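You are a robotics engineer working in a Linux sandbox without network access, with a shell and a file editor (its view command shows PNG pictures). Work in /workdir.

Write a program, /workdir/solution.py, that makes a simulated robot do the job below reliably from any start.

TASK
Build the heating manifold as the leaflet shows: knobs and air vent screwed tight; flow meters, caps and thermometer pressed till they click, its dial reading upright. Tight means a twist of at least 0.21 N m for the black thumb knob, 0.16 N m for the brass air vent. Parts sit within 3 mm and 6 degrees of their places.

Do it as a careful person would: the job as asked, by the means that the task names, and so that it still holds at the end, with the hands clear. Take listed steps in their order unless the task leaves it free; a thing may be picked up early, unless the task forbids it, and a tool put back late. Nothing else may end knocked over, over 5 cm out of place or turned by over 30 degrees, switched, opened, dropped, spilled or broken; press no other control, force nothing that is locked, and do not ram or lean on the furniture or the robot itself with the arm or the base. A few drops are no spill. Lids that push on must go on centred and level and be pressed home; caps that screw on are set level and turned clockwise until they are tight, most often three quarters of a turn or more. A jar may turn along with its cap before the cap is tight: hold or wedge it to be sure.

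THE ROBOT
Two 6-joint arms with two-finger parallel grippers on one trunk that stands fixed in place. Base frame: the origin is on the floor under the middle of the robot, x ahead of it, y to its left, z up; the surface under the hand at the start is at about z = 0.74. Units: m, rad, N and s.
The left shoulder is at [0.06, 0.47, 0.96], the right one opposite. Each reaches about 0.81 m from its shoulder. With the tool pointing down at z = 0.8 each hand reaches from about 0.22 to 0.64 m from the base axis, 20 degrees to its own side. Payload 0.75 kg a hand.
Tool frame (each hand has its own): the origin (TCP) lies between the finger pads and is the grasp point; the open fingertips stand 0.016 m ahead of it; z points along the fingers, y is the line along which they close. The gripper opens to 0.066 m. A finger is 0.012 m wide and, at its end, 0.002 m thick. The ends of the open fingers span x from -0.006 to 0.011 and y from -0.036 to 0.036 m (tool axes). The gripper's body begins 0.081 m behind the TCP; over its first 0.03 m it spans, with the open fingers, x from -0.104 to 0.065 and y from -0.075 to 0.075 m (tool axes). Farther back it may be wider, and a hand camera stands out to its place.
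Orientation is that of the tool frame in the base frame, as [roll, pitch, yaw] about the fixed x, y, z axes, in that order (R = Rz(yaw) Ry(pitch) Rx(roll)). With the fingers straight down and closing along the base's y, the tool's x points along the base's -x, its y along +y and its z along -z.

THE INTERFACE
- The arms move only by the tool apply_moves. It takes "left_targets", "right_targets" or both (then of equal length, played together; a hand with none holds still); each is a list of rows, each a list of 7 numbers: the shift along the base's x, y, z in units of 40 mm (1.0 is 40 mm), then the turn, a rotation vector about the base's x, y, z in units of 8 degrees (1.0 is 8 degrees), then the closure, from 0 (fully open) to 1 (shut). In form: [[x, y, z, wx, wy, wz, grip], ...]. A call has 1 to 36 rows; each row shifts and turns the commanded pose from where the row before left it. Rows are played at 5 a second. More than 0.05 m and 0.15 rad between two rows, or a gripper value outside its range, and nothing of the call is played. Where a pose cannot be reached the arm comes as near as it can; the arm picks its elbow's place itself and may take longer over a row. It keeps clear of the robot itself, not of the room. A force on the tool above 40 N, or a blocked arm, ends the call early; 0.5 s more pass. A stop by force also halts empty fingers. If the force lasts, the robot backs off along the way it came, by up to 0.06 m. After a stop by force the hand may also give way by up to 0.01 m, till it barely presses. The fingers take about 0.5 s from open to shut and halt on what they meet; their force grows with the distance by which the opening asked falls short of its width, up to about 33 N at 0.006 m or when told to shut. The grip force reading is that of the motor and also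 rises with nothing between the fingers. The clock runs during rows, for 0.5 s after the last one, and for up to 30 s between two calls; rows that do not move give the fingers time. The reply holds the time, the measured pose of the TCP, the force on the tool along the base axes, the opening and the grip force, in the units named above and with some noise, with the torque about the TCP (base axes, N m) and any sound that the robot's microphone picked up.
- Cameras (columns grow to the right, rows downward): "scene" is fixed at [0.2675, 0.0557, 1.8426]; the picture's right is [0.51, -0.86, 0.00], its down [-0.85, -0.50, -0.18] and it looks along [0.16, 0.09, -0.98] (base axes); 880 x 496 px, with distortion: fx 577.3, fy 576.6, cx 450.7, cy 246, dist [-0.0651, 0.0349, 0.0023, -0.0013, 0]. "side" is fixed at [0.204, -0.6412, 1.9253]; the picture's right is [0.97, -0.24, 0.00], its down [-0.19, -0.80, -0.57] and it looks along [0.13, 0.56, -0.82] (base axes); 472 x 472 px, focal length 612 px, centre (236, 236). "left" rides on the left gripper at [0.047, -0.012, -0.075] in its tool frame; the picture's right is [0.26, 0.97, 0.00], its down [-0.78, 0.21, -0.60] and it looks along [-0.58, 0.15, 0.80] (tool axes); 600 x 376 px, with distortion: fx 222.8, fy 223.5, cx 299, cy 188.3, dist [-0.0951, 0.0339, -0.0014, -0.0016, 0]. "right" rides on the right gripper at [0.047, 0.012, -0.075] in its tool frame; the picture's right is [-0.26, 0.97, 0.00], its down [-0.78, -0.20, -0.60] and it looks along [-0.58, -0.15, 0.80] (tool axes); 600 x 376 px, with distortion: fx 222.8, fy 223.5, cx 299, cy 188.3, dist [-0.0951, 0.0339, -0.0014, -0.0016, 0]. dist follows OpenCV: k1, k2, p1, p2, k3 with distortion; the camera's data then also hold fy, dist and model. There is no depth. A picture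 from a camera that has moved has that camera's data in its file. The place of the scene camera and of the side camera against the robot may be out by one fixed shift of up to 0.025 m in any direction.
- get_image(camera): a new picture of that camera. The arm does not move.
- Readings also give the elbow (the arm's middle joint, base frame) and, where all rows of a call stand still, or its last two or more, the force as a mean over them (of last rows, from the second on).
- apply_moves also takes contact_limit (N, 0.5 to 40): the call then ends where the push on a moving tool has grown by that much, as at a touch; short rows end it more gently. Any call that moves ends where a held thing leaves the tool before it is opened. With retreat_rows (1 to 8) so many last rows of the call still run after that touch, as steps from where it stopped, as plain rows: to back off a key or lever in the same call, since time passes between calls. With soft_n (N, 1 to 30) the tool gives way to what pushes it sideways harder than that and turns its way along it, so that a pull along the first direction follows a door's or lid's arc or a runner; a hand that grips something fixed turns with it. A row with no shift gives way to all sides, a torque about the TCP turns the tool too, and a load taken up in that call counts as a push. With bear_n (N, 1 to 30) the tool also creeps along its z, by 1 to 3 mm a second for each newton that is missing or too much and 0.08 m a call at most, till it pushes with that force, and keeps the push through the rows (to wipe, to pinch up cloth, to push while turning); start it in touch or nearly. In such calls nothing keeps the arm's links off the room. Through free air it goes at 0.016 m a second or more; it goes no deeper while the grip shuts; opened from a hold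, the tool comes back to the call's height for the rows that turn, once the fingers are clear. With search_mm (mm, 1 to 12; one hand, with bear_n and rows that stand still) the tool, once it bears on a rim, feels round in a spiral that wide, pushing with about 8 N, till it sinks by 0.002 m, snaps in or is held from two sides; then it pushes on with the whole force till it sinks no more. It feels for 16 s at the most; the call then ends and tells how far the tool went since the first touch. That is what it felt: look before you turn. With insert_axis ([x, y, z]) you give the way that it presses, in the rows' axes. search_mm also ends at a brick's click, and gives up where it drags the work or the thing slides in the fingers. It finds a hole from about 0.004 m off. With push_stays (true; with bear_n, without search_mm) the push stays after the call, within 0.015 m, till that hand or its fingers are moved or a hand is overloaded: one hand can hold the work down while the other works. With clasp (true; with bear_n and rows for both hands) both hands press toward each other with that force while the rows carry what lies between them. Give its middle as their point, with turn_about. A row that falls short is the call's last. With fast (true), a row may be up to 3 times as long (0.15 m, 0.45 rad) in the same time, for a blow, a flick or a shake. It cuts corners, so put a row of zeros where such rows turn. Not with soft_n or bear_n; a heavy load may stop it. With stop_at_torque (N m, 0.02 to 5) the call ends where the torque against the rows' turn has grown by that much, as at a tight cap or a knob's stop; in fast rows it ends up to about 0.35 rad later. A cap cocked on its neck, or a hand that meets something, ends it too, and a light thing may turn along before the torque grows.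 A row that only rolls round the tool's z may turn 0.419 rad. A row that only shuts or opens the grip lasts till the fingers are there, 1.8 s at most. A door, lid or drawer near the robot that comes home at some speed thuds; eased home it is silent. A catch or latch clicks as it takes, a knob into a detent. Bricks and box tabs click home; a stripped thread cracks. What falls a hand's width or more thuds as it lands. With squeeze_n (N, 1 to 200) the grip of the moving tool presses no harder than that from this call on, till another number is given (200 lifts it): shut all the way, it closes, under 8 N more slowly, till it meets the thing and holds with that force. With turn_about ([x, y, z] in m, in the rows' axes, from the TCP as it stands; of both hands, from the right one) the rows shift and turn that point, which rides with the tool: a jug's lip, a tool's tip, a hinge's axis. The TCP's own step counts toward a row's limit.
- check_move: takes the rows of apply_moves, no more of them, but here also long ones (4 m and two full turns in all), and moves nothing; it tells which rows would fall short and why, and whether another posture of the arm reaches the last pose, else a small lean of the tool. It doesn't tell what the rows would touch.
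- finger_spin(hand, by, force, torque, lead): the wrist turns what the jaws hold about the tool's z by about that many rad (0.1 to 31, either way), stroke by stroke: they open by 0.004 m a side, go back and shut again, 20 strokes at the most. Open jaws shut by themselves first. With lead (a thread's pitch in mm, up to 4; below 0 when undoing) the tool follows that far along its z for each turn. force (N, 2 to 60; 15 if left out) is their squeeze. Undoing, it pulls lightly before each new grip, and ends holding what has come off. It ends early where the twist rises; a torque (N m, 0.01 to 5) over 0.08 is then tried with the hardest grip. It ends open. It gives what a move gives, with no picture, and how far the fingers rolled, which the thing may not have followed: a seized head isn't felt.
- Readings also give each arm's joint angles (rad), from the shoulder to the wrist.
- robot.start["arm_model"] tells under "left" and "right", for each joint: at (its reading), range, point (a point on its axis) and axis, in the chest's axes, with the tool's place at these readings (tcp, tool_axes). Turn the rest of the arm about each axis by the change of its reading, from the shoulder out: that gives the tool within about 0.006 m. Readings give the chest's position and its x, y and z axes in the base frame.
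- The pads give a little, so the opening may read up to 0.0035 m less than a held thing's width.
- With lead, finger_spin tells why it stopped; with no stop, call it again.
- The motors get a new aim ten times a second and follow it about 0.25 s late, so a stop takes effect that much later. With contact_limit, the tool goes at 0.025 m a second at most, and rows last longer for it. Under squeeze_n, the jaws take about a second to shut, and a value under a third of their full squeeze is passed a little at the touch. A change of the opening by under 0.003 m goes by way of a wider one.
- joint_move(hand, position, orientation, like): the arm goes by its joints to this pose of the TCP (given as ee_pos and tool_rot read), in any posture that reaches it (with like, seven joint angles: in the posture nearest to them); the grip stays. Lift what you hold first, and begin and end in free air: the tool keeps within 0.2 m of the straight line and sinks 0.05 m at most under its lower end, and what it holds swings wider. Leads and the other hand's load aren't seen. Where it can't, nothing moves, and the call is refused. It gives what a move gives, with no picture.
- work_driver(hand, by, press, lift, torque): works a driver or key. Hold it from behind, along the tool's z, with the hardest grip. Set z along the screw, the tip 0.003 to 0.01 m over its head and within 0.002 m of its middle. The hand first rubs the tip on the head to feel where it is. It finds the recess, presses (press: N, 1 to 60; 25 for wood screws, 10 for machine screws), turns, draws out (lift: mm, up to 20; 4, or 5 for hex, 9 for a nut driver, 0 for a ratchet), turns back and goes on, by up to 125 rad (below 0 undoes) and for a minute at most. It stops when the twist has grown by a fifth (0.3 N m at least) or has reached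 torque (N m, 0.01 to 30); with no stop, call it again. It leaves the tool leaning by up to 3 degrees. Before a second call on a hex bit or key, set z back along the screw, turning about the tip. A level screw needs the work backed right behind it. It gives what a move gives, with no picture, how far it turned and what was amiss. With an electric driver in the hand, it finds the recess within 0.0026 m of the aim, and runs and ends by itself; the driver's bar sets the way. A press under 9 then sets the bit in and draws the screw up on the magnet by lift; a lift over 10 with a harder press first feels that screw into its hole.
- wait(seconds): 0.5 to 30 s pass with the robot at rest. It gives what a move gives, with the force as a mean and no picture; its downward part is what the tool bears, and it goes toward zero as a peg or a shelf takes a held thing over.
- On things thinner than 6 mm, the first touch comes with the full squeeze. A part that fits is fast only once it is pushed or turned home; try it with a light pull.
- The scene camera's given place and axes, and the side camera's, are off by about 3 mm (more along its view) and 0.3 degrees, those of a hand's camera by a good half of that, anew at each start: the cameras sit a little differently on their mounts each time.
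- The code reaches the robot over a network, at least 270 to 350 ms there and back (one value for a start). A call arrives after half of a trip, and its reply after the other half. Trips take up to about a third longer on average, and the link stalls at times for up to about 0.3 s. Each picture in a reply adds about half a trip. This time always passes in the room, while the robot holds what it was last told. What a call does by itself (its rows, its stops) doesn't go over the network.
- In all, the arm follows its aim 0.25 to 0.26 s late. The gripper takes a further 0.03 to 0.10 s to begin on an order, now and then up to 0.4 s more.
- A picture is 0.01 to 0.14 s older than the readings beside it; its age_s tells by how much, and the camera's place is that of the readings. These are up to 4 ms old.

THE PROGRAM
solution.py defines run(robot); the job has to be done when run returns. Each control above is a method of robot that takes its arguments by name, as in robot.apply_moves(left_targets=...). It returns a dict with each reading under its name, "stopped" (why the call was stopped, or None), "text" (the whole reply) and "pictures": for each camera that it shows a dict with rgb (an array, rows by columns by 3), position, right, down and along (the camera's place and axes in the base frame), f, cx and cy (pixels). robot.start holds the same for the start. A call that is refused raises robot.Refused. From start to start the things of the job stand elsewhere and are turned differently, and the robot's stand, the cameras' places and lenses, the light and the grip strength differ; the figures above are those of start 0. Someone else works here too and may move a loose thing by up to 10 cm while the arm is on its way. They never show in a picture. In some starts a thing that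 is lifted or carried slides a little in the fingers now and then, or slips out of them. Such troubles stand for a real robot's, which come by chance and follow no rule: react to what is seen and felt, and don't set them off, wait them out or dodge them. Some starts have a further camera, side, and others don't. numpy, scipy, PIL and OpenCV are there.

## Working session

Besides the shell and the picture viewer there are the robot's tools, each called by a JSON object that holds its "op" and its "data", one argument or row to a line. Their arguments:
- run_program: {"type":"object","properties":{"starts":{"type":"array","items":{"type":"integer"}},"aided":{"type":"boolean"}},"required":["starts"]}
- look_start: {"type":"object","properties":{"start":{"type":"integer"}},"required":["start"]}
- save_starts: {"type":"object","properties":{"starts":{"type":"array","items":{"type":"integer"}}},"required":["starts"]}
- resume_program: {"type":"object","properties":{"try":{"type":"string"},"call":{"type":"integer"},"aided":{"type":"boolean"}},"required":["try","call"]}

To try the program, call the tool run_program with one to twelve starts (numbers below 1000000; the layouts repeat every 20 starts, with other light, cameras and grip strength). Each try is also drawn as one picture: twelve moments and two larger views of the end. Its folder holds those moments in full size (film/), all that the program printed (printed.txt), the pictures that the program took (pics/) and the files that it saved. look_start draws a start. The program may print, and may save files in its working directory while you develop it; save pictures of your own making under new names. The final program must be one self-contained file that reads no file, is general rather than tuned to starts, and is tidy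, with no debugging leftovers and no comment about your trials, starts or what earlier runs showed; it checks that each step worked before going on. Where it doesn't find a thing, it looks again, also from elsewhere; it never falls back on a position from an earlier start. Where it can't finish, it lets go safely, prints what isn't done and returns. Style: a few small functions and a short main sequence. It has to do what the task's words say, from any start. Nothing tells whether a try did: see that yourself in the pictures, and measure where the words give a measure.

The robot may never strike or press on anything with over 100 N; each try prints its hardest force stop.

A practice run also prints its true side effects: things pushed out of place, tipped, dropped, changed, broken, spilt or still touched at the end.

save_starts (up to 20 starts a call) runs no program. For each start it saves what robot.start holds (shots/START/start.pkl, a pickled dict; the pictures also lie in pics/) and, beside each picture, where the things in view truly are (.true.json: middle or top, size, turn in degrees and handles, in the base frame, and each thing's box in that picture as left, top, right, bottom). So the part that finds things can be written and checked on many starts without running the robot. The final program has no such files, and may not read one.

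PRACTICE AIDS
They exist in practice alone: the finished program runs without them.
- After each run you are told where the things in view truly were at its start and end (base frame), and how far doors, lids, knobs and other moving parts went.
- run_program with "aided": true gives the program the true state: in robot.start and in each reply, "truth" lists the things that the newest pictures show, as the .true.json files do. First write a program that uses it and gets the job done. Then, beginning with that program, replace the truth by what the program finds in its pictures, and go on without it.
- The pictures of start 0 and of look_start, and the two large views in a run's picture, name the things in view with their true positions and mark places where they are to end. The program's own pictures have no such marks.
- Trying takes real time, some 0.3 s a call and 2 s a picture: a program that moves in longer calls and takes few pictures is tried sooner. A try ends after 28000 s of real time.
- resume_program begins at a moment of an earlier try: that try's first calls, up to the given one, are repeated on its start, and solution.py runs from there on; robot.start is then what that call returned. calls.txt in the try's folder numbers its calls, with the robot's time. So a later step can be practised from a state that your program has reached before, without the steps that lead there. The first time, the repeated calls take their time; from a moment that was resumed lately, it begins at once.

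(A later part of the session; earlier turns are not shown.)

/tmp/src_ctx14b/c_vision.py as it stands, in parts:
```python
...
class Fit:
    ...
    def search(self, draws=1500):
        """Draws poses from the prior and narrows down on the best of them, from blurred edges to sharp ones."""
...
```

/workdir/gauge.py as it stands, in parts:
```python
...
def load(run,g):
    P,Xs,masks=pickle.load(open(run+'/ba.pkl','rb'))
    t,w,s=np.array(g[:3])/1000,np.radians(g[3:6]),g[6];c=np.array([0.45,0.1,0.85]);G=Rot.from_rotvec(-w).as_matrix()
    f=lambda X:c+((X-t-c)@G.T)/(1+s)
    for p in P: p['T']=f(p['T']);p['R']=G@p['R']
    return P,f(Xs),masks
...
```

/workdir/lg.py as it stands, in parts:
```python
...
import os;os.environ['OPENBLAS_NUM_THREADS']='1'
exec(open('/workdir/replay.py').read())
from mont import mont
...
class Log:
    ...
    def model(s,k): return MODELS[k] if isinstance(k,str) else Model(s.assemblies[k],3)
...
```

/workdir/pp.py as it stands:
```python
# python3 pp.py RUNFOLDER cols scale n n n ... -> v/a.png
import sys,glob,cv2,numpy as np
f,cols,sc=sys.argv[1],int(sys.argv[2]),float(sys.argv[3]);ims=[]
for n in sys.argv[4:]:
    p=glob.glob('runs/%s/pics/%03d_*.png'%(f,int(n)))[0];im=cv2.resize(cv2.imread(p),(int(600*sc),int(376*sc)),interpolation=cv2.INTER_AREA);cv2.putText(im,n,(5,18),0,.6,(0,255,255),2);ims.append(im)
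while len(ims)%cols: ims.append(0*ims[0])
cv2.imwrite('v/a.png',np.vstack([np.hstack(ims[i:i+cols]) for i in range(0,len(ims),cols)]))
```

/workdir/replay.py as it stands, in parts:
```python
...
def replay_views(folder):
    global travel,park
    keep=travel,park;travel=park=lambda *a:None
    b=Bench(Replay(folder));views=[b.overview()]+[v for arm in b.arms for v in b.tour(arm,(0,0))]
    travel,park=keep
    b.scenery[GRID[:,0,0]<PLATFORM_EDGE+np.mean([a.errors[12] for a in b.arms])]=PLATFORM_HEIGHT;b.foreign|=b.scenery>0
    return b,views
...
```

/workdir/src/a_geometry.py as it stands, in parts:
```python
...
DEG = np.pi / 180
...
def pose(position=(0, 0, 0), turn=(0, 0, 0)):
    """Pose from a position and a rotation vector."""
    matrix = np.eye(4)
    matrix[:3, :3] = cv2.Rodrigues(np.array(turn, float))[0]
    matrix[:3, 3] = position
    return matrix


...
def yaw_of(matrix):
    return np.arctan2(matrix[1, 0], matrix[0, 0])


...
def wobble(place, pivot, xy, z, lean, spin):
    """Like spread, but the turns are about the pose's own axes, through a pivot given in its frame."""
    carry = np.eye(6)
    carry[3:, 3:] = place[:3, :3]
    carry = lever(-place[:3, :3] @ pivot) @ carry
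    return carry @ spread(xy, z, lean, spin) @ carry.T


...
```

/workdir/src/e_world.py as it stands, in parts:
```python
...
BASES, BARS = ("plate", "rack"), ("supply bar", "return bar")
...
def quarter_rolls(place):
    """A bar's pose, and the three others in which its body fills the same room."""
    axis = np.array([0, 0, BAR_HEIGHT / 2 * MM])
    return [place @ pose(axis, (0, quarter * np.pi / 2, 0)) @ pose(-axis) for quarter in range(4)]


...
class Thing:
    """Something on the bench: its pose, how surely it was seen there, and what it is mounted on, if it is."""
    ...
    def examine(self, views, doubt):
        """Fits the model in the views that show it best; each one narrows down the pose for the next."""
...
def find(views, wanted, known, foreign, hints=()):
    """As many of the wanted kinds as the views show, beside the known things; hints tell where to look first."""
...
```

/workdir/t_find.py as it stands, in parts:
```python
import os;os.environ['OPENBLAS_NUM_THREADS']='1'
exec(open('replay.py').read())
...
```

{"op": "run_program", "data": {
  "starts": [301,302,306,308,310,312,314,315,317,319]
}}

```text
start 301: the program ran to its end; ended at 2553 s after 1096 calls; force stops 0; side effects: none; picture: runs/045_start301/film.png
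truly, at the start (base frame, m): red-banded supply bar middle [0.372, 0.01, 0.762], turned 92.0 degrees; blue-banded return bar middle [0.226, 0.042, 0.762], turned 88.0 degrees; clamp bridge middle [0.434, -0.171, 0.747], turned 106.0 degrees; clamp bridge middle [0.568, -0.112, 0.747], turned -17.0 degrees; brass valve insert middle [0.462, 0.216, 0.754], turned 88.0 degrees; brass valve insert middle [0.584, 0.334, 0.754], turned -177.0 degrees; brass valve insert middle [0.367, 0.18, 0.754], turned -12.0 degrees; brass valve insert middle [0.309, 0.182, 0.754], turned -111.0 degrees; black thumb knob middle [0.384, -0.318, 0.749], turned 87.0 degrees; black thumb knob middle [0.607, 0.031, 0.749], turned -157.0 degrees; flow meter middle [0.214, 0.266, 0.769], turned 23.0 degrees; blue valve cap middle [0.312, -0.167, 0.757], turned -35.0 degrees; flow meter middle [0.304, 0.091, 0.769], turned 135.0 degrees; blue valve cap middle [0.684, -0.187, 0.757], turned -162.0 degrees; flow meter middle [0.515, 0.413, 0.769], turned -92.0 degrees; blue valve cap middle [0.454, -0.262, 0.757], turned -171.0 degrees
truly, at the end (base frame, m): red-banded supply bar middle [0.506, 0.051, 0.786], turned -90.0 degrees; blue-banded return bar middle [0.432, 0.049, 0.786], turned -90.0 degrees; clamp bridge middle [0.476, 0.172, 0.794], turned -90.0 degrees; clamp bridge middle [0.476, -0.072, 0.794], turned -90.0 degrees; brass valve insert middle [0.439, 0.133, 0.809], turned -82.0 degrees; brass valve insert middle [0.439, 0.007, 0.809], turned 154.0 degrees; brass valve insert middle [0.439, 0.049, 0.809], turned -15.0 degrees; brass valve insert middle [0.439, 0.092, 0.809], turned -112.0 degrees; black thumb knob middle [0.476, -0.072, 0.811], turned 15.0 degrees; black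 thumb knob middle [0.476, 0.172, 0.811], turned -77.0 degrees; flow meter middle [0.513, 0.135, 0.824], turned 151.0 degrees; blue valve cap middle [0.439, 0.049, 0.812], turned -138.0 degrees; flow meter middle [0.513, 0.051, 0.824], turned -175.0 degrees; blue valve cap middle [0.439, 0.133, 0.812], turned -143.0 degrees; flow meter middle [0.513, 0.009, 0.824], turned -47.0 degrees; blue valve cap middle [0.439, 0.007, 0.812], turned -171.0 degrees
Step 2, return bar: the return bar is not where it was
The manifold is built.

start 302: the program ran to its end; ended at 3316 s after 1375 calls; force stops 0; side effects: mf insert1 on the floor; picture: runs/045_start302/film.png
truly, at the start (base frame, m): red-banded supply bar middle [0.322, 0.026, 0.762], turned -91.0 degrees; blue-banded return bar middle [0.242, 0.049, 0.762], turned -94.0 degrees; clamp bridge middle [0.249, -0.18, 0.747], turned 10.0 degrees; clamp bridge middle [0.605, -0.311, 0.747], turned -111.0 degrees; brass valve insert middle [0.253, 0.228, 0.754], turned -71.0 degrees; brass valve insert middle [0.208, 0.268, 0.754], turned 51.0 degrees; brass valve insert middle [0.391, -0.019, 0.754], turned -132.0 degrees; brass valve insert middle [0.605, 0.33, 0.754], turned -6.0 degrees; black thumb knob middle [0.422, -0.164, 0.749], turned -26.0 degrees; black thumb knob middle [0.588, -0.142, 0.749], turned 99.0 degrees; flow meter middle [0.437, 0.39, 0.769], turned -171.0 degrees; blue valve cap middle [0.611, 0.008, 0.757], turned 142.0 degrees; flow meter middle [0.351, 0.194, 0.769], turned -91.0 degrees; blue valve cap middle [0.48, -0.261, 0.757], turned -117.0 degrees; flow meter middle [0.408, 0.217, 0.769], turned -159.0 degrees; blue valve cap middle [0.632, 0.159, 0.757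], turned 14.0 degrees
truly, at the end (base frame, m): red-banded supply bar middle [0.506, 0.05, 0.786], turned -90.0 degrees; blue-banded return bar middle [0.432, 0.049, 0.786], turned -90.0 degrees; clamp bridge middle [0.476, 0.172, 0.794], turned 90.0 degrees; clamp bridge middle [0.475, -0.073, 0.794], turned -90.0 degrees; brass valve insert middle [0.439, 0.133, 0.809], turned -128.0 degrees; brass valve insert middle [0.286, 0.226, 0.01], turned -150.0 degrees; brass valve insert middle [0.439, 0.007, 0.809], turned -51.0 degrees; black thumb knob middle [0.476, 0.172, 0.811], turned -23.0 degrees; black thumb knob middle [0.476, -0.072, 0.811], turned 23.0 degrees; flow meter middle [0.513, 0.134, 0.824], turned 149.0 degrees; blue valve cap middle [0.439, 0.091, 0.812], turned 153.0 degrees; flow meter middle [0.513, 0.092, 0.824], turned -115.0 degrees; blue valve cap middle [0.439, 0.007, 0.812], turned -78.0 degrees; flow meter middle [0.513, 0.05, 0.824], turned 161.0 degrees; blue valve cap middle [0.439, 0.049, 0.812], turned 13.0 degrees; flow meter middle [0.513, 0.008, 0.824], turned 69.0 degrees
Step 4, bridge: the bridge is not where it was
Step 4, bridge: stopped in row 8 (right hand): the held thing left the tool; the commanded pose is now the measured one
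Step 14, insert: stopped in row 8 (left hand): the held thing left the tool; the commanded pose is now the measured one
Step 15, insert: the fingers missed the insert
Step 15, insert: the fingers missed the insert
The manifold is built.

start 306: the program ran to its end; ended at 2569 s after 1128 calls; force stops 0; side effects: none; picture: runs/045_start306/film.png
truly, at the start (base frame, m): red-banded supply bar middle [0.344, 0.049, 0.762], turned -86.0 degrees; blue-banded return bar middle [0.26, 0.065, 0.762], turned -90.0 degrees; clamp bridge middle [0.516, -0.218, 0.747], turned -94.0 degrees; clamp bridge middle [0.335, -0.191, 0.747], turned -97.0 degrees; brass valve insert middle [0.205, 0.057, 0.754], turned -101.0 degrees; brass valve insert middle [0.623, 0.253, 0.754], turned -47.0 degrees; brass valve insert middle [0.309, 0.501, 0.754], turned -20.0 degrees; brass valve insert middle [0.523, 0.213, 0.754], turned 58.0 degrees; black thumb knob middle [0.366, -0.134, 0.749], turned 6.0 degrees; black thumb knob middle [0.357, -0.303, 0.749], turned -147.0 degrees; flow meter middle [0.248, 0.421, 0.769], turned -38.0 degrees; blue valve cap middle [0.598, 0.027, 0.757], turned 145.0 degrees; flow meter middle [0.37, 0.22, 0.769], turned -107.0 degrees; blue valve cap middle [0.308, -0.139, 0.757], turned 33.0 degrees; flow meter middle [0.45, 0.419, 0.769], turned 36.0 degrees; blue valve cap middle [0.595, -0.101, 0.757], turned -137.0 degrees
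truly, at the end (base frame, m): red-banded supply bar middle [0.506, 0.049, 0.786], turned -90.0 degrees; blue-banded return bar middle [0.432, 0.05, 0.786], turned -90.0 degrees; clamp bridge middle [0.476, -0.073, 0.794], turned -90.0 degrees; clamp bridge middle [0.477, 0.172, 0.794], turned 90.0 degrees; brass valve insert middle [0.439, 0.134, 0.809], turned 37.0 degrees; brass valve insert middle [0.439, 0.008, 0.809], turned -77.0 degrees; brass valve insert middle [0.439, 0.049, 0.809], turned 6.0 degrees; black thumb knob middle [0.476, 0.172, 0.811], turned 87.0 degrees; black thumb knob middle [0.476, -0.072, 0.811], turned -58.0 degrees; flow meter middle [0.513, 0.133, 0.824], turned 16.0 degrees; blue valve cap middle [0.439, 0.008, 0.812], turned 103.0 degrees; flow meter middle [0.513, 0.007, 0.824], turned 117.0 degrees; blue valve cap middle [0.439, 0.05, 0.812], turned 43.0 degrees; flow meter middle [0.513, 0.049, 0.824], turned 96.0 degrees; blue valve cap middle [0.439, 0.092, 0.812], turned -127.0 degrees; flow meter middle [0.513, 0.091, 0.824], turned -4.0 degrees
Step 3, bridge: stopped in row 15 (right hand): the held thing left the tool; the commanded pose is now the measured one
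The manifold is built.

start 308: the program ran to its end; ended at 2381 s after 1089 calls; force stops 0; side effects: none; picture: runs/045_start308/film.png
truly, at the start (base frame, m): red-banded supply bar middle [0.329, 0.072, 0.762], turned -90.0 degrees; blue-banded return bar middle [0.247, 0.051, 0.762], turned -93.0 degrees; clamp bridge middle [0.223, -0.217, 0.747], turned 175.0 degrees; clamp bridge middle [0.361, -0.24, 0.747], turned -27.0 degrees; brass valve insert middle [0.349, 0.419, 0.754], turned 175.0 degrees; brass valve insert middle [0.403, 0.424, 0.754], turned -29.0 degrees; brass valve insert middle [0.708, 0.256, 0.754], turned -25.0 degrees; brass valve insert middle [0.383, 0.041, 0.754], turned 158.0 degrees; black thumb knob middle [0.542, -0.308, 0.749], turned -164.0 degrees; black thumb knob middle [0.293, -0.174, 0.749], turned -5.0 degrees; flow meter middle [0.308, 0.481, 0.769], turned 169.0 degrees; blue valve cap middle [0.325, -0.12, 0.757], turned -62.0 degrees; flow meter middle [0.307, 0.414, 0.769], turned -156.0 degrees; blue valve cap middle [0.605, 0.024, 0.757], turned -154.0 degrees; flow meter middle [0.589, 0.163, 0.769], turned -44.0 degrees; blue valve cap middle [0.637, -0.161, 0.757], turned -179.0 degrees
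truly, at the end (base frame, m): red-banded supply bar middle [0.505, 0.05, 0.786], turned -90.0 degrees; blue-banded return bar middle [0.432, 0.05, 0.786], turned -90.0 degrees; clamp bridge middle [0.475, -0.073, 0.794], turned 90.0 degrees; clamp bridge middle [0.476, 0.173, 0.794], turned 90.0 degrees; brass valve insert middle [0.439, 0.092, 0.809], turned 140.0 degrees; brass valve insert middle [0.44, 0.05, 0.809], turned -90.0 degrees; brass valve insert middle [0.439, 0.134, 0.809], turned 47.0 degrees; brass valve insert middle [0.439, 0.008, 0.809], turned 127.0 degrees; black thumb knob middle [0.476, 0.172, 0.811], turned -131.0 degrees; black thumb knob middle [0.476, -0.072, 0.811], turned -107.0 degrees; flow meter middle [0.513, 0.134, 0.824], turned 89.0 degrees; blue valve cap middle [0.439, 0.05, 0.812], turned -61.0 degrees; flow meter middle [0.513, 0.092, 0.824], turned 124.0 degrees; blue valve cap middle [0.439, 0.008, 0.812], turned -55.0 degrees; flow meter middle [0.513, 0.05, 0.824], turned -54.0 degrees; blue valve cap middle [0.439, 0.092, 0.812], turned -161.0 degrees
The manifold is built.

start 310: the program ran to its end; ended at 2480 s after 1109 calls; force stops 0; side effects: none; picture: runs/045_start310/film.png
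truly, at the start (base frame, m): red-banded supply bar middle [0.336, 0.05, 0.762], turned -90.0 degrees; blue-banded return bar middle [0.269, 0.051, 0.762], turned 92.0 degrees; clamp bridge middle [0.312, -0.232, 0.747], turned 2.0 degrees; clamp bridge middle [0.329, -0.129, 0.747], turned 104.0 degrees; brass valve insert middle [0.389, 0.133, 0.754], turned -128.0 degrees; brass valve insert middle [0.324, 0.455, 0.754], turned 49.0 degrees; brass valve insert middle [0.57, 0.193, 0.754], turned 148.0 degrees; brass valve insert middle [0.61, 0.252, 0.754], turned 126.0 degrees; black thumb knob middle [0.386, -0.186, 0.749], turned 23.0 degrees; black thumb knob middle [0.45, -0.143, 0.749], turned 3.0 degrees; flow meter middle [0.481, 0.425, 0.769], turned 29.0 degrees; blue valve cap middle [0.592, -0.008, 0.757], turned -1.0 degrees; flow meter middle [0.228, 0.407, 0.769], turned 124.0 degrees; blue valve cap middle [0.592, -0.315, 0.757], turned -171.0 degrees; flow meter middle [0.257, 0.4, 0.75], turned 170.0 degrees; blue valve cap middle [0.45, -0.199, 0.757], turned -180.0 degrees
truly, at the end (base frame, m): red-banded supply bar middle [0.506, 0.05, 0.786], turned -90.0 degrees; blue-banded return bar middle [0.431, 0.05, 0.786], turned -90.0 degrees; clamp bridge middle [0.475, -0.073, 0.794], turned -90.0 degrees; clamp bridge middle [0.476, 0.172, 0.794], turned -90.0 degrees; brass valve insert middle [0.438, 0.134, 0.809], turned 146.0 degrees; brass valve insert middle [0.438, 0.05, 0.809], turned -52.0 degrees; black thumb knob middle [0.476, -0.072, 0.811], turned -18.0 degrees; black thumb knob middle [0.476, 0.172, 0.811], turned 11.0 degrees; flow meter middle [0.513, 0.008, 0.824], turned -130.0 degrees; blue valve cap middle [0.439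, 0.008, 0.812], turned 49.0 degrees; flow meter middle [0.513, 0.092, 0.824], turned -15.0 degrees; blue valve cap middle [0.439, 0.05, 0.812], turned -91.0 degrees; flow meter middle [0.513, 0.134, 0.824], turned 35.0 degrees; blue valve cap middle [0.439, 0.134, 0.812], turned 100.0 degrees; flow meter middle [0.513, 0.05, 0.824], turned -95.0 degrees; blue valve cap middle [0.439, 0.092, 0.812], turned -67.0 degrees
Step 13, insert: the insert is not where it was
The manifold is built.

start 312: the program ran to its end; ended at 1965 s after 753 calls; force stops 0; side effects: none; picture: runs/045_start312/film.png
truly, at the start (base frame, m): red-banded supply bar middle [0.347, 0.052, 0.762], turned -92.0 degrees; blue-banded return bar middle [0.233, 0.048, 0.762], turned -89.0 degrees; clamp bridge middle [0.552, -0.211, 0.747], turned -24.0 degrees; clamp bridge middle [0.344, -0.261, 0.747], turned 86.0 degrees; brass valve insert middle [0.451, 0.426, 0.754], turned 92.0 degrees; brass valve insert middle [0.406, 0.377, 0.754], turned 180.0 degrees; brass valve insert middle [0.594, 0.111, 0.754], turned -68.0 degrees; brass valve insert middle [0.228, 0.337, 0.754], turned 157.0 degrees; black thumb knob middle [0.311, -0.149, 0.749], turned 30.0 degrees; black thumb knob middle [0.391, -0.187, 0.749], turned -103.0 degrees; flow meter middle [0.614, 0.258, 0.769], turned -68.0 degrees; blue valve cap middle [0.239, -0.223, 0.757], turned -19.0 degrees; flow meter middle [0.336, 0.433, 0.769], turned 118.0 degrees; blue valve cap middle [0.245, -0.142, 0.757], turned 52.0 degrees; flow meter middle [0.223, 0.219, 0.769], turned 48.0 degrees; blue valve cap middle [0.226, -0.277, 0.757], turned 168.0 degrees
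truly, at the end (base frame, m): red-banded supply bar middle [0.505, 0.05, 0.786], turned -90.0 degrees; blue-banded return bar middle [0.431, 0.05, 0.786], turned -90.0 degrees; clamp bridge middle [0.476, 0.172, 0.794], turned -91.0 degrees; clamp bridge middle [0.472, 0.047, 0.762], turned -1.0 degrees; brass valve insert middle [0.451, 0.426, 0.754], turned 92.0 degrees; brass valve insert middle [0.406, 0.377, 0.754], turned 180.0 degrees; brass valve insert middle [0.594, 0.111, 0.754], turned -68.0 degrees; brass valve insert middle [0.228, 0.337, 0.754], turned 157.0 degrees; black thumb knob middle [0.311, -0.149, 0.749], turned 30.0 degrees; black thumb knob middle [0.391, -0.187, 0.749], turned -103.0 degrees; flow meter middle [0.614, 0.258, 0.769], turned -68.0 degrees; blue valve cap middle [0.239, -0.223, 0.757], turned -19.0 degrees; flow meter middle [0.336, 0.433, 0.769], turned 118.0 degrees; blue valve cap middle [0.245, -0.142, 0.757], turned 52.0 degrees; flow meter middle [0.223, 0.219, 0.769], turned 48.0 degrees; blue valve cap middle [0.226, -0.277, 0.757], turned 168.0 degrees
Step 3, bridge: the bridge does not go in
Step 3, bridge: the bridge does not go in
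Step 4, bridge: no way to take the bridge
Step 4, bridge: no way to take the bridge
Step 4, bridge: no way to take the bridge
Step 4, bridge: no way to take the bridge
Step 4, bridge: no way to take the bridge
Step 4, bridge: no way to take the bridge
Step 4, bridge: no way to take the bridge
Step 4, bridge: no way to take the bridge
Not done: bridge, knob, knob, vent, flow meter, flow meter, flow meter, flow meter, insert, insert, insert, insert, cap, cap, cap, cap, thermometer

start 314: the program ran to its end; ended at 4568 s after 2074 calls; force stops 4, the hardest at 40 N; side effects: none; picture: runs/045_start314/film.png
truly, at the start (base frame, m): red-banded supply bar middle [0.386, 0.1, 0.762], turned -90.0 degrees; blue-banded return bar middle [0.273, 0.099, 0.762], turned -102.0 degrees; clamp bridge middle [0.626, -0.259, 0.747], turned -76.0 degrees; clamp bridge middle [0.32, -0.105, 0.747], turned 63.0 degrees; brass valve insert middle [0.377, 0.526, 0.754], turned -73.0 degrees; brass valve insert middle [0.395, 0.461, 0.754], turned -162.0 degrees; brass valve insert middle [0.633, 0.325, 0.754], turned -36.0 degrees; brass valve insert middle [0.553, 0.502, 0.754], turned 167.0 degrees; black thumb knob middle [0.364, -0.193, 0.749], turned -175.0 degrees; black thumb knob middle [0.289, -0.28, 0.749], turned -88.0 degrees; flow meter middle [0.268, 0.326, 0.769], turned -120.0 degrees; blue valve cap middle [0.43, -0.146, 0.757], turned -161.0 degrees; flow meter middle [0.484, 0.266, 0.769], turned 39.0 degrees; blue valve cap middle [0.643, -0.048, 0.757], turned 77.0 degrees; flow meter middle [0.436, 0.202, 0.769], turned 152.0 degrees; blue valve cap middle [0.721, -0.187, 0.757], turned 53.0 degrees
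truly, at the end (base frame, m): red-banded supply bar middle [0.556, 0.1, 0.786], turned -90.0 degrees; blue-banded return bar middle [0.482, 0.1, 0.786], turned 90.0 degrees; clamp bridge middle [0.527, -0.022, 0.794], turned -90.0 degrees; clamp bridge middle [0.526, 0.222, 0.794], turned 91.0 degrees; brass valve insert middle [0.377, 0.526, 0.754], turned -73.0 degrees; brass valve insert middle [0.395, 0.461, 0.754], turned -162.0 degrees; brass valve insert middle [0.315, 0.196, 0.754], turned 51.0 degrees; brass valve insert middle [0.316, -0.001, 0.754], turned 116.0 degrees; black thumb knob middle [0.526, -0.022, 0.811], turned 4.0 degrees; black thumb knob middle [0.526, 0.222, 0.811], turned -87.0 degrees; flow meter middle [0.563, 0.184, 0.824], turned -172.0 degrees; blue valve cap middle [0.43, -0.146, 0.757], turned -161.0 degrees; flow meter middle [0.563, 0.142, 0.824], turned 59.0 degrees; blue valve cap middle [0.643, -0.048, 0.757], turned 77.0 degrees; flow meter middle [0.563, 0.1, 0.824], turned 112.0 degrees; blue valve cap middle [0.721, -0.187, 0.757], turned 53.0 degrees
Step 6, knob: stopped in row 8 (right hand): the force on the tool passed its limit at 40 N (the readings are from after the stop); the commanded pose is now the measured one
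Step 6, knob: stopped in row 12 (right hand): the force on the tool passed its limit at 40 N (the readings are from after the stop); the commanded pose is now the measured one
Step 6, knob: stopped in row 3 (left hand): the force on the tool passed its limit at 40 N (the readings are from after the stop); the commanded pose is now the measured one
Step 6, knob: stopped in row 3 (left hand): the force on the tool passed its limit at 40 N (the readings are from after the stop); the commanded pose is now the measured one
Step 12, insert: the insert does not go in
Step 12, insert: the insert does not go in
Step 12, insert: the insert does not go in
Step 12, insert: the insert does not go in
Step 12, insert: the insert does not go in
Step 12, insert: the insert does not go in
Step 12, insert: the insert does not go in
Step 12, insert: the job has taken too long
Not done: insert, insert, insert, insert, cap, cap, cap, cap, thermometer

start 315: the program ran to its end; ended at 2557 s after 1213 calls; force stops 0; side effects: none; picture: runs/045_start315/film.png
truly, at the start (base frame, m): red-banded supply bar middle [0.376, 0.012, 0.762], turned -89.0 degrees; blue-banded return bar middle [0.306, 0.1, 0.762], turned -90.0 degrees; clamp bridge middle [0.288, -0.189, 0.747], turned 13.0 degrees; clamp bridge middle [0.461, -0.122, 0.747], turned -4.0 degrees; brass valve insert middle [0.601, 0.466, 0.754], turned 90.0 degrees; brass valve insert middle [0.283, 0.449, 0.754], turned -93.0 degrees; brass valve insert middle [0.503, 0.492, 0.754], turned -55.0 degrees; brass valve insert middle [0.636, 0.315, 0.754], turned 161.0 degrees; black thumb knob middle [0.554, -0.25, 0.749], turned 63.0 degrees; black thumb knob middle [0.511, -0.157, 0.749],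 turned 19.0 degrees; flow meter middle [0.552, 0.444, 0.769], turned -27.0 degrees; blue valve cap middle [0.641, 0.062, 0.757], turned -70.0 degrees; flow meter middle [0.721, 0.367, 0.769], turned 42.0 degrees; blue valve cap middle [0.513, -0.095, 0.757], turned -82.0 degrees; flow meter middle [0.35, 0.482, 0.769], turned -143.0 degrees; blue valve cap middle [0.311, -0.078, 0.757], turned -120.0 degrees
truly, at the end (base frame, m): red-banded supply bar middle [0.556, 0.1, 0.786], turned -90.0 degrees; blue-banded return bar middle [0.481, 0.1, 0.786], turned -90.0 degrees; clamp bridge middle [0.526, -0.022, 0.794], turned 90.0 degrees; clamp bridge middle [0.526, 0.221, 0.794], turned 90.0 degrees; brass valve insert middle [0.489, 0.058, 0.809], turned 50.0 degrees; brass valve insert middle [0.489, 0.142, 0.809], turned 138.0 degrees; brass valve insert middle [0.489, 0.1, 0.809], turned -100.0 degrees; brass valve insert middle [0.489, 0.184, 0.809], turned 140.0 degrees; black thumb knob middle [0.526, 0.222, 0.811], turned 89.0 degrees; black thumb knob middle [0.526, -0.022, 0.811], turned -54.0 degrees; flow meter middle [0.563, 0.1, 0.824], turned -88.0 degrees; blue valve cap middle [0.489, 0.1, 0.812], turned 155.0 degrees; flow meter middle [0.563, 0.058, 0.824], turned 13.0 degrees; blue valve cap middle [0.489, 0.142, 0.812], turned -61.0 degrees; flow meter middle [0.563, 0.142, 0.824], turned 117.0 degrees; blue valve cap middle [0.489, 0.058, 0.812], turned -100.0 degrees
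The manifold is built.

start 317: the program ran to its end; ended at 2510 s after 1125 calls; force stops 0; side effects: none; picture: runs/045_start317/film.png
truly, at the start (base frame, m): red-banded supply bar middle [0.346, 0.09, 0.762], turned 88.0 degrees; blue-banded return bar middle [0.27, 0.02, 0.762], turned -89.0 degrees; clamp bridge middle [0.248, -0.195, 0.747], turned 13.0 degrees; clamp bridge middle [0.346, -0.227, 0.747], turned -36.0 degrees; brass valve insert middle [0.289, 0.208, 0.754], turned -103.0 degrees; brass valve insert middle [0.221, 0.151, 0.754], turned 95.0 degrees; brass valve insert middle [0.335, 0.424, 0.754], turned 96.0 degrees; brass valve insert middle [0.4, 0.41, 0.754], turned -125.0 degrees; black thumb knob middle [0.387, -0.133, 0.749], turned -176.0 degrees; black thumb knob middle [0.589, -0.026, 0.749], turned -174.0 degrees; flow meter middle [0.46, 0.415, 0.769], turned 176.0 degrees; blue valve cap middle [0.589, 0.081, 0.757], turned -96.0 degrees; flow meter middle [0.227, 0.198, 0.769], turned -157.0 degrees; blue valve cap middle [0.493, -0.196, 0.757], turned -65.0 degrees; flow meter middle [0.23, 0.351, 0.769], turned 12.0 degrees; blue valve cap middle [0.525, -0.258, 0.757], turned -60.0 degrees
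truly, at the end (base frame, m): red-banded supply bar middle [0.506, 0.05, 0.786], turned -90.0 degrees; blue-banded return bar middle [0.432, 0.049, 0.786], turned -90.0 degrees; clamp bridge middle [0.475, -0.073, 0.794], turned -90.0 degrees; clamp bridge middle [0.476, 0.172, 0.794], turned 91.0 degrees; brass valve insert middle [0.439, 0.049, 0.809], turned -74.0 degrees; brass valve insert middle [0.439, 0.133, 0.809], turned 58.0 degrees; brass valve insert middle [0.439, 0.092, 0.809], turned 51.0 degrees; brass valve insert middle [0.439, 0.008, 0.809], turned -116.0 degrees; black thumb knob middle [0.476, -0.072, 0.811], turned 111.0 degrees; black thumb knob middle [0.476, 0.172, 0.811], turned 36.0 degrees; flow meter middle [0.513, 0.05, 0.824], turned -112.0 degrees; blue valve cap middle [0.439, 0.007, 0.812], turned -77.0 degrees; flow meter middle [0.513, 0.092, 0.824], turned -93.0 degrees; blue valve cap middle [0.439, 0.133, 0.812], turned -114.0 degrees; flow meter middle [0.513, 0.134, 0.824], turned 82.0 degrees; blue valve cap middle [0.439, 0.091, 0.812], turned -120.0 degrees
Step 2, return bar: the return bar is not where it was
The manifold is built.

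start 319: the program ran to its end; ended at 2585 s after 1216 calls; force stops 0; side effects: none; picture: runs/045_start319/film.png
truly, at the start (base frame, m): red-banded supply bar middle [0.378, 0.169, 0.762], turned -93.0 degrees; blue-banded return bar middle [0.305, 0.15, 0.762], turned -90.0 degrees; clamp bridge middle [0.573, -0.048, 0.747], turned 100.0 degrees; clamp bridge middle [0.342, -0.097, 0.747], turned -10.0 degrees; brass valve insert middle [0.249, 0.248, 0.754], turned 101.0 degrees; brass valve insert middle [0.364, 0.554, 0.754], turned 68.0 degrees; brass valve insert middle [0.453, 0.586, 0.754], turned 55.0 degrees; brass valve insert middle [0.452, 0.326, 0.754], turned -81.0 degrees; black thumb knob middle [0.484, -0.158, 0.749], turned -81.0 degrees; black thumb knob middle [0.554, -0.117, 0.749], turned 33.0 degrees; flow meter middle [0.443, 0.513, 0.769], turned -93.0 degrees; blue valve cap middle [0.668, 0.079, 0.757], turned 140.0 degrees; flow meter middle [0.653, 0.402, 0.769], turned -1.0 degrees; blue valve cap middle [0.419, -0.138, 0.757], turned -92.0 degrees; flow meter middle [0.572, 0.526, 0.769], turned -35.0 degrees; blue valve cap middle [0.642, -0.182, 0.757], turned 180.0 degrees
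truly, at the end (base frame, m): red-banded supply bar middle [0.556, 0.15, 0.786], turned -90.0 degrees; blue-banded return bar middle [0.482, 0.151, 0.786], turned -90.0 degrees; clamp bridge middle [0.526, 0.029, 0.794], turned 90.0 degrees; clamp bridge middle [0.527, 0.272, 0.794], turned 90.0 degrees; brass valve insert middle [0.489, 0.192, 0.809], turned 126.0 degrees; brass valve insert middle [0.489, 0.151, 0.809], turned 9.0 degrees; brass valve insert middle [0.489, 0.109, 0.809], turned 4.0 degrees; brass valve insert middle [0.489, 0.234, 0.809], turned -19.0 degrees; black thumb knob middle [0.526, 0.272, 0.811], turned -66.0 degrees; black thumb knob middle [0.526, 0.028, 0.811], turned 22.0 degrees; flow meter middle [0.563, 0.192, 0.824], turned -149.0 degrees; blue valve cap middle [0.489, 0.151, 0.812], turned 142.0 degrees; flow meter middle [0.563, 0.108, 0.824], turned -40.0 degrees; blue valve cap middle [0.489, 0.193, 0.812], turned -119.0 degrees; flow meter middle [0.563, 0.15, 0.824], turned -84.0 degrees; blue valve cap middle [0.489, 0.235, 0.812], turned -158.0 degrees
The manifold is built.
```

```bash
cd /workdir; cat replay.py | head -30; python3 - <<'EOF'
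import glob,os
for s,lo,hi in (('312',80,480),('314',36,150)):
    t=[l.split() for l in open(f'/workdir/runs/045_start{s}/calls.txt')]
    ims=[int(x[0]) for x in t if x[3]=='get_image']
    F=sorted((int(os.path.basename(p).split('_')[0]),os.path.basename(p).split('_')[1][0]) for p in glob.glob(f'/workdir/runs/045_start{s}/pics/*.png'))
    F=[f for f in F if f[0]>0]
    print(s,len(ims),len(F),' '.join('%d:%d%s'%(c,*f) for c,f in zip(ims,F) if lo<=c<=hi))
EOF
sed -n '/^def likeliest_attitude/,$p' src/e_world.py | head -90
```

```text
exec(open('/workdir/core.py').read())
import glob,json,time,os,resource
from PIL import Image
def pic_files(folder): return [f for f in sorted(glob.glob(folder+'/pics/*.png'),key=lambda f:int(os.path.basename(f).split('_')[0])) if not os.path.basename(f).startswith('000_')]
def read_pic(f):
    p=json.load(open(f[:-4]+'.json'));p['rgb']=np.array(Image.open(f).convert('RGB'));return p
class Replay:
    def __init__(s,folder):
        n=folder.rstrip('/').split('start')[-1];s.files=iter(pic_files(folder))
        s.start=pickle.load(open(f'/workdir/shots/{n}/start.pkl','rb')) if os.path.exists(f'/workdir/shots/{n}/start.pkl') else None
    def get_image(s,camera):
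        f=next(s.files);assert camera in f,(camera,f);return {'pictures':{camera:read_pic(f)}}
def replay_views(folder):
    global travel,park
    keep=travel,park;travel=park=lambda *a:None
    b=Bench(Replay(folder));views=[b.overview()]+[v for arm in b.arms for v in b.tour(arm,(0,0))]
    travel,park=keep
    b.scenery[GRID[:,0,0]<PLATFORM_EDGE+np.mean([a.errors[12] for a in b.arms])]=PLATFORM_HEIGHT;b.foreign|=b.scenery>0
    return b,views
WANT=[s.kind for s in STEPS]+['rack']
def rss(): return resource.getrusage(resource.RUSAGE_SELF).ru_maxrss/1024
312 246 246 83:108l 85:110l 88:114l 92:118l 95:122l 97:124l 106:134l 109:138r 112:141r 116:145r 118:148r 137:168r 140:172l 143:175l 154:187l 157:190l 159:192l 171:206l 173:208l 175:210l 189:225l 191:227l 193:229l 200:237l 202:239l 204:241l 218:256l 220:258l 222:260l 234:273l 236:275l 238:278l 250:290l 264:305s 266:307r 268:309r 270:311r 272:313r 274:315r 276:318r 278:320r 281:323l 283:325l 285:327l 287:330l 289:332l 291:334l 293:336l 295:338l 297:340l 300:344r 303:347r 314:358r 316:360r 325:370r 328:373l 331:376l 336:381l 339:384l 341:386l 353:399l 355:401l 357:403l 367:414l 369:416l 371:418l 381:428l 383:430l 385:432l 401:449l 403:451l 405:453l 416:465l 418:467l 420:469l 432:481l 443:493s 445:495r 447:497r 449:499r 451:501r 453:503r 455:505r 457:507r 460:511l 462:513l 464:515l 466:517l 468:519l 470:521l 472:523l 474:525l 476:527l 479:531l
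314 499 499 36:51l 39:56l 42:59l 47:65l 50:69l 52:71l 65:86l 68:90l 71:93l 77:100l 78:101l 81:105l 91:116l 93:118l 96:122l 101:127l 104:131l 106:133l 113:140l 115:143l 118:146l 127:156l 130:159l 132:161l 138:168l 141:171l 144:175r 147:178r
def likeliest_attitude(views, bar):
    """A bar looks much the same on each of its faces and end for end; this is the way that the views show best."""
    twins = [Thing(bar.kind, rolled @ pose(turn=(0, 0, yaw))) for rolled in quarter_rolls(bar.place) for yaw in (0, np.pi)]
    return max((twin.examine(views, wobble(twin.place, twin.model.middle, 2, 2, (1, 5), 1)) for twin in twins),
               key=lambda twin: twin.score * (1 if twin.upright else 0.97))


def find(views, wanted, known, foreign, hints=()):
    """As many of the wanted kinds as the views show, beside the known things; hints tell where to look first."""
    hints, found = [thing.examine(views, thing.doubt(2.5)) for thing in hints], []

    def missing(kind):
        return wanted.count(kind) - sum(thing.kind == kind for thing in found)

    def admit(things, least):
        for thing in sorted(things, key=lambda thing: -thing.score):
            if thing.score > least and missing(thing.kind) and not thing.clashes_with(found):
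                found.append(likeliest_attitude(views, thing) if thing.kind in BARS and thing.score < 0.55 else thing)

    admit(hints, 0.55)
    hints += [hint.overturned().examine(views, hint.doubt(2.5))
              for hint in hints if hint.kind == "bridge" and hint not in found]
    for stage in (BASES, BARS, ("bridge",), ROUND):
        seen = [hint for hint in hints if hint.kind in stage]
        for search, options, least in ((candidates, [3], 0.42), (candidates, [25], 0.42), (strays, [], 0.3)):
            seen += [thing for kind in filter(missing, stage)
                     for thing in search(views, kind, missing(kind), known + found, foreign, *options)]
            admit(seen, least)
    return found
```

```bash
cd /workdir && python3 pp.py 045_start312 4 0.62 172 192 229 290 305 386 469 481 && cp v/a.png v/b312.png && python3 pp.py 045_start314 4 0.62 56 65 86 100 105 118 127 133 140 146 161 168 && cp v/a.png v/b314.png
```

```text
(no output)
```

View /workdir/v/b312.png

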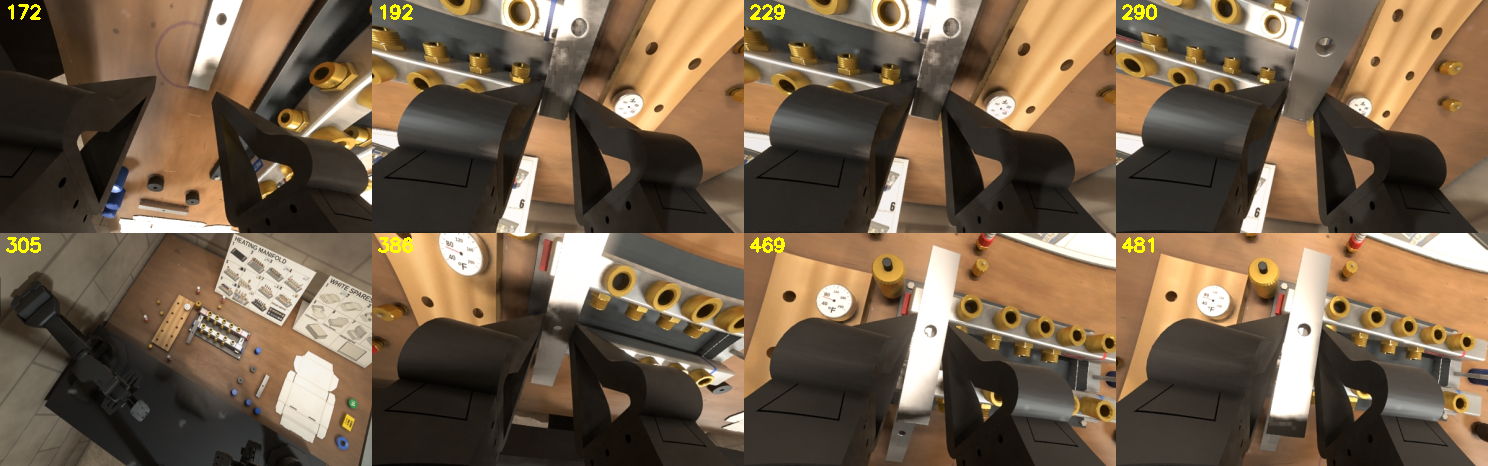

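View /workdir/v/b314.png

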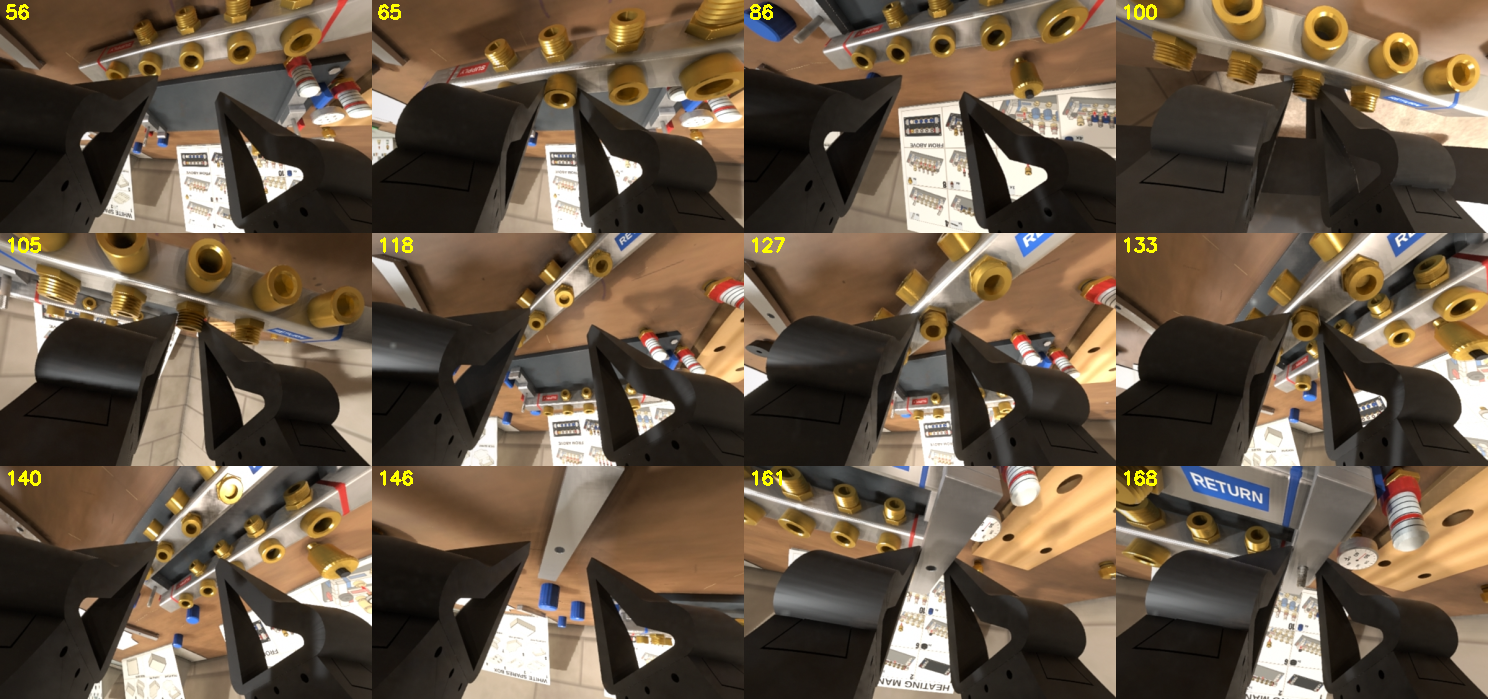

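{"op": "save_starts", "data": {
  "starts": [314,312,302]
}}

```text
shots/314: start.pkl, pics/000_scene.true.json, pics/000_right.true.json, pics/000_left.true.json, pics/000_side.true.json
shots/312: start.pkl, pics/000_scene.true.json, pics/000_right.true.json, pics/000_left.true.json, pics/000_side.true.json
shots/302: start.pkl, pics/000_scene.true.json, pics/000_right.true.json, pics/000_left.true.json, pics/000_side.true.json
```

```bash
cd /workdir; timeout 40 python3 - <<'EOF'
import glob,re,json
picks=drops=0
for f in sorted(glob.glob('/workdir/runs/0[2-4]*/log.txt')):
    if '/044' in f: continue
    cur=None
    for l in open(f):
        m=re.search(r' shut [LR] ([a-z ]+?) \d',l)
        if m: cur=m[1];picks+=cur=='bridge'
        if 'TROUBLE' in l and 'left the tool' in l and cur=='bridge': drops+=1;print(f.split('/')[3],' '.join(l.split())[:80])
print('12 N, logged runs: picks',picks,'drops',drops)
for t in json.load(open('shots/314/pics/000_scene.true.json')):
    if isinstance(t,dict) and 'bar' in t.get('name',''): print({k:v for k,v in t.items() if k!='box'})
EOF
grep -c "bridge.*left the tool" runs/04[015]_*/printed.txt | tr '\n' ' '; timeout 20 python3 pp.py 045_start314 1 1.6 $(ls runs/045_start314/pics | grep scene.png | sed -n 2p | cut -d_ -f1)
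```

```text
026_start167 171 418 TROUBLE in travel : stopped in row 1 (left hand): the held thing left th
030_start219 153 335 TROUBLE in travel : stopped in row 8 (left hand): the held thing left th
031_start1107 144 321 TROUBLE in pick : stopped in row 7 (right hand): the held thing left the
12 N, logged runs: picks 218 drops 3
runs/040_start263/printed.txt:0 runs/040_start271/printed.txt:0 runs/040_start278/printed.txt:0 runs/041_start280/printed.txt:0 runs/041_start284/printed.txt:0 runs/041_start285/printed.txt:0 runs/041_start287/printed.txt:0 runs/041_start290/printed.txt:0 runs/041_start293/printed.txt:0 runs/041_start296/printed.txt:0 runs/045_start301/printed.txt:0 runs/045_start302/printed.txt:1 runs/045_start306/printed.txt:1 runs/045_start308/printed.txt:0 runs/045_start310/printed.txt:0 runs/045_start312/printed.txt:0 runs/045_start314/printed.txt:0 runs/045_start315/printed.txt:0 runs/045_start317/printed.txt:0 runs/045_start319/printed.txt:0 
```

View /workdir/runs/045_start302/film.png

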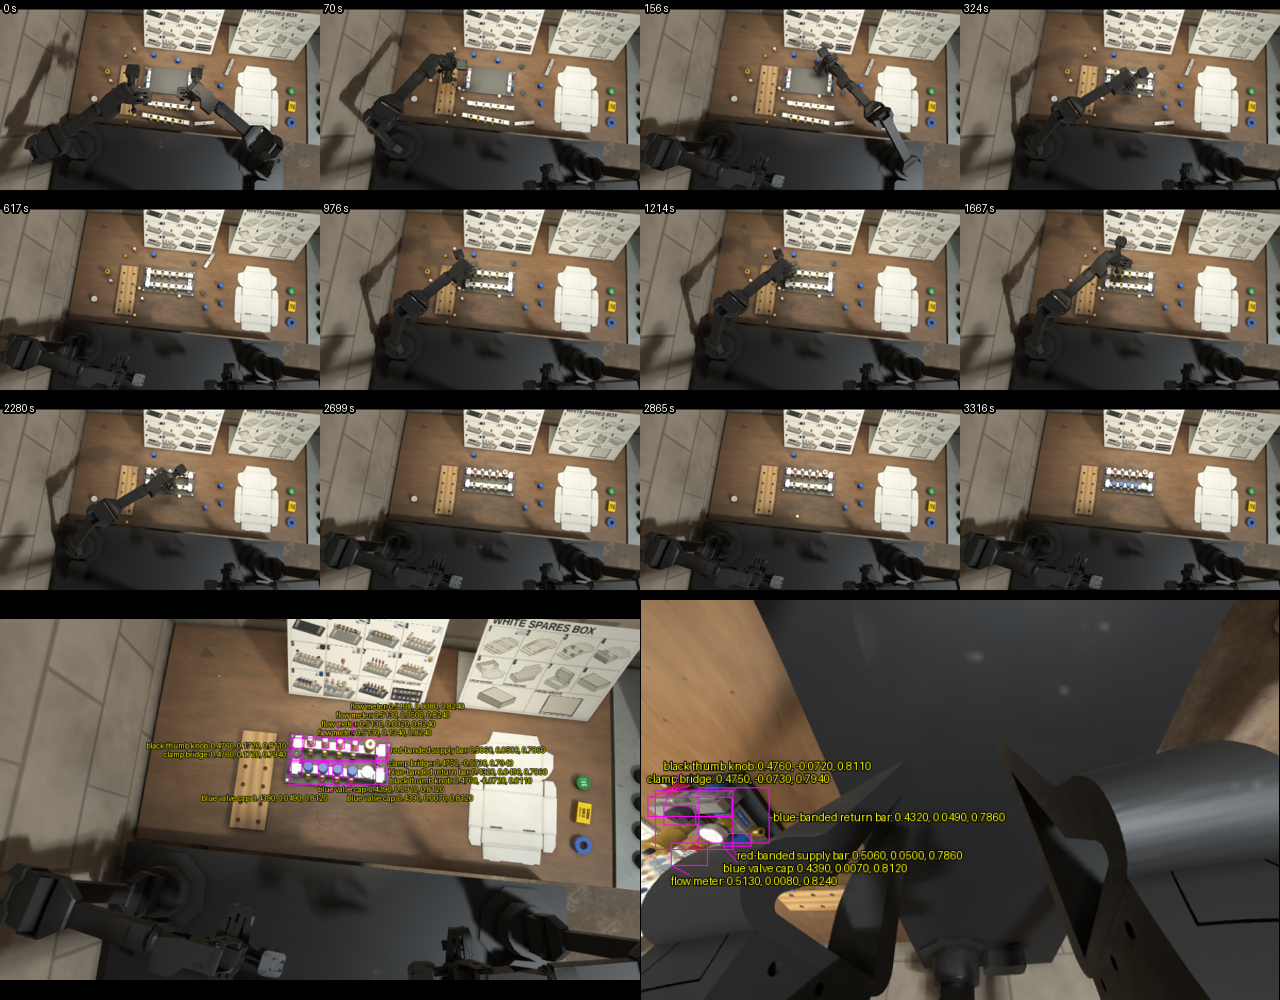

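```bash
cd /workdir && cat > t_att.py <<'EOF'
import os,sys;os.environ['OPENBLAS_NUM_THREADS']='1'
exec(open('/workdir/replay.py').read());cv2.setNumThreads(1)
for n in sys.argv[1:]:
    b,V=replay_views('/workdir/runs/045_start'+n)
    for t in find(V,list(BARS)+['rack'],b.fixed,b.foreign):
        if t.kind in BARS:
            tw=[Thing(t.kind,r@pose(turn=(0,0,y))) for r in quarter_rolls(t.place) for y in (0,np.pi)]
            tw=[x.examine(V,wobble(x.place,x.model.middle,2,2,(1,5),1)) for x in tw]
            print(n,t.kind,'up %.1f yaw %.0f score %.2f'%(t.place[2,2],yaw_of(t.place)/DEG,t.score),' '.join('%.2f(z%.0f x%.0f)'%(x.score,x.place[2,2],x.place[2,0]) for x in tw),flush=True)
EOF
(timeout 100 python3 t_att.py 314 & timeout 100 python3 t_att.py 312 302; wait) 2>&1 | tail -12
```

```text
314 supply bar up 1.0 yaw 0 score 0.62 0.62(z1 x-0) 0.50(z1 x0) 0.46(z-0 x-1) 0.40(z-0 x1) 0.43(z-1 x0) 0.56(z-1 x-0) 0.52(z0 x1) 0.54(z-0 x-1)
314 return bar up 0.0 yaw -143 score 0.59 0.58(z0 x-1) 0.42(z0 x1) 0.49(z-1 x-0) 0.30(z-1 x0) 0.29(z-0 x1) 0.37(z-0 x-1) 0.45(z1 x0) 0.55(z1 x-0)
312 supply bar up 1.0 yaw -3 score 0.59 0.59(z1 x0) 0.43(z1 x0) 0.39(z0 x-1) 0.32(z-0 x1) 0.40(z-1 x0) 0.53(z-1 x-0) 0.50(z-0 x1) 0.52(z-0 x-1)
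312 return bar up 1.0 yaw 0 score 0.53 0.52(z1 x0) 0.35(z1 x-0) 0.36(z0 x-1) 0.33(z0 x1) 0.40(z-1 x-0) 0.48(z-1 x-0) 0.45(z-0 x1) 0.45(z-0 x-1)
302 supply bar up 1.0 yaw -1 score 0.57 0.57(z1 x-0) 0.44(z1 x0) 0.40(z0 x-1) 0.36(z0 x1) 0.37(z-1 x-0) 0.51(z-1 x-0) 0.50(z0 x1) 0.49(z-0 x-1)
302 return bar up 1.0 yaw -4 score 0.54 0.53(z1 x0) 0.42(z1 x-0) 0.39(z0 x-1) 0.34(z0 x1) 0.33(z-1 x-0) 0.44(z-1 x0) 0.41(z-0 x1) 0.44(z-0 x-1)
```

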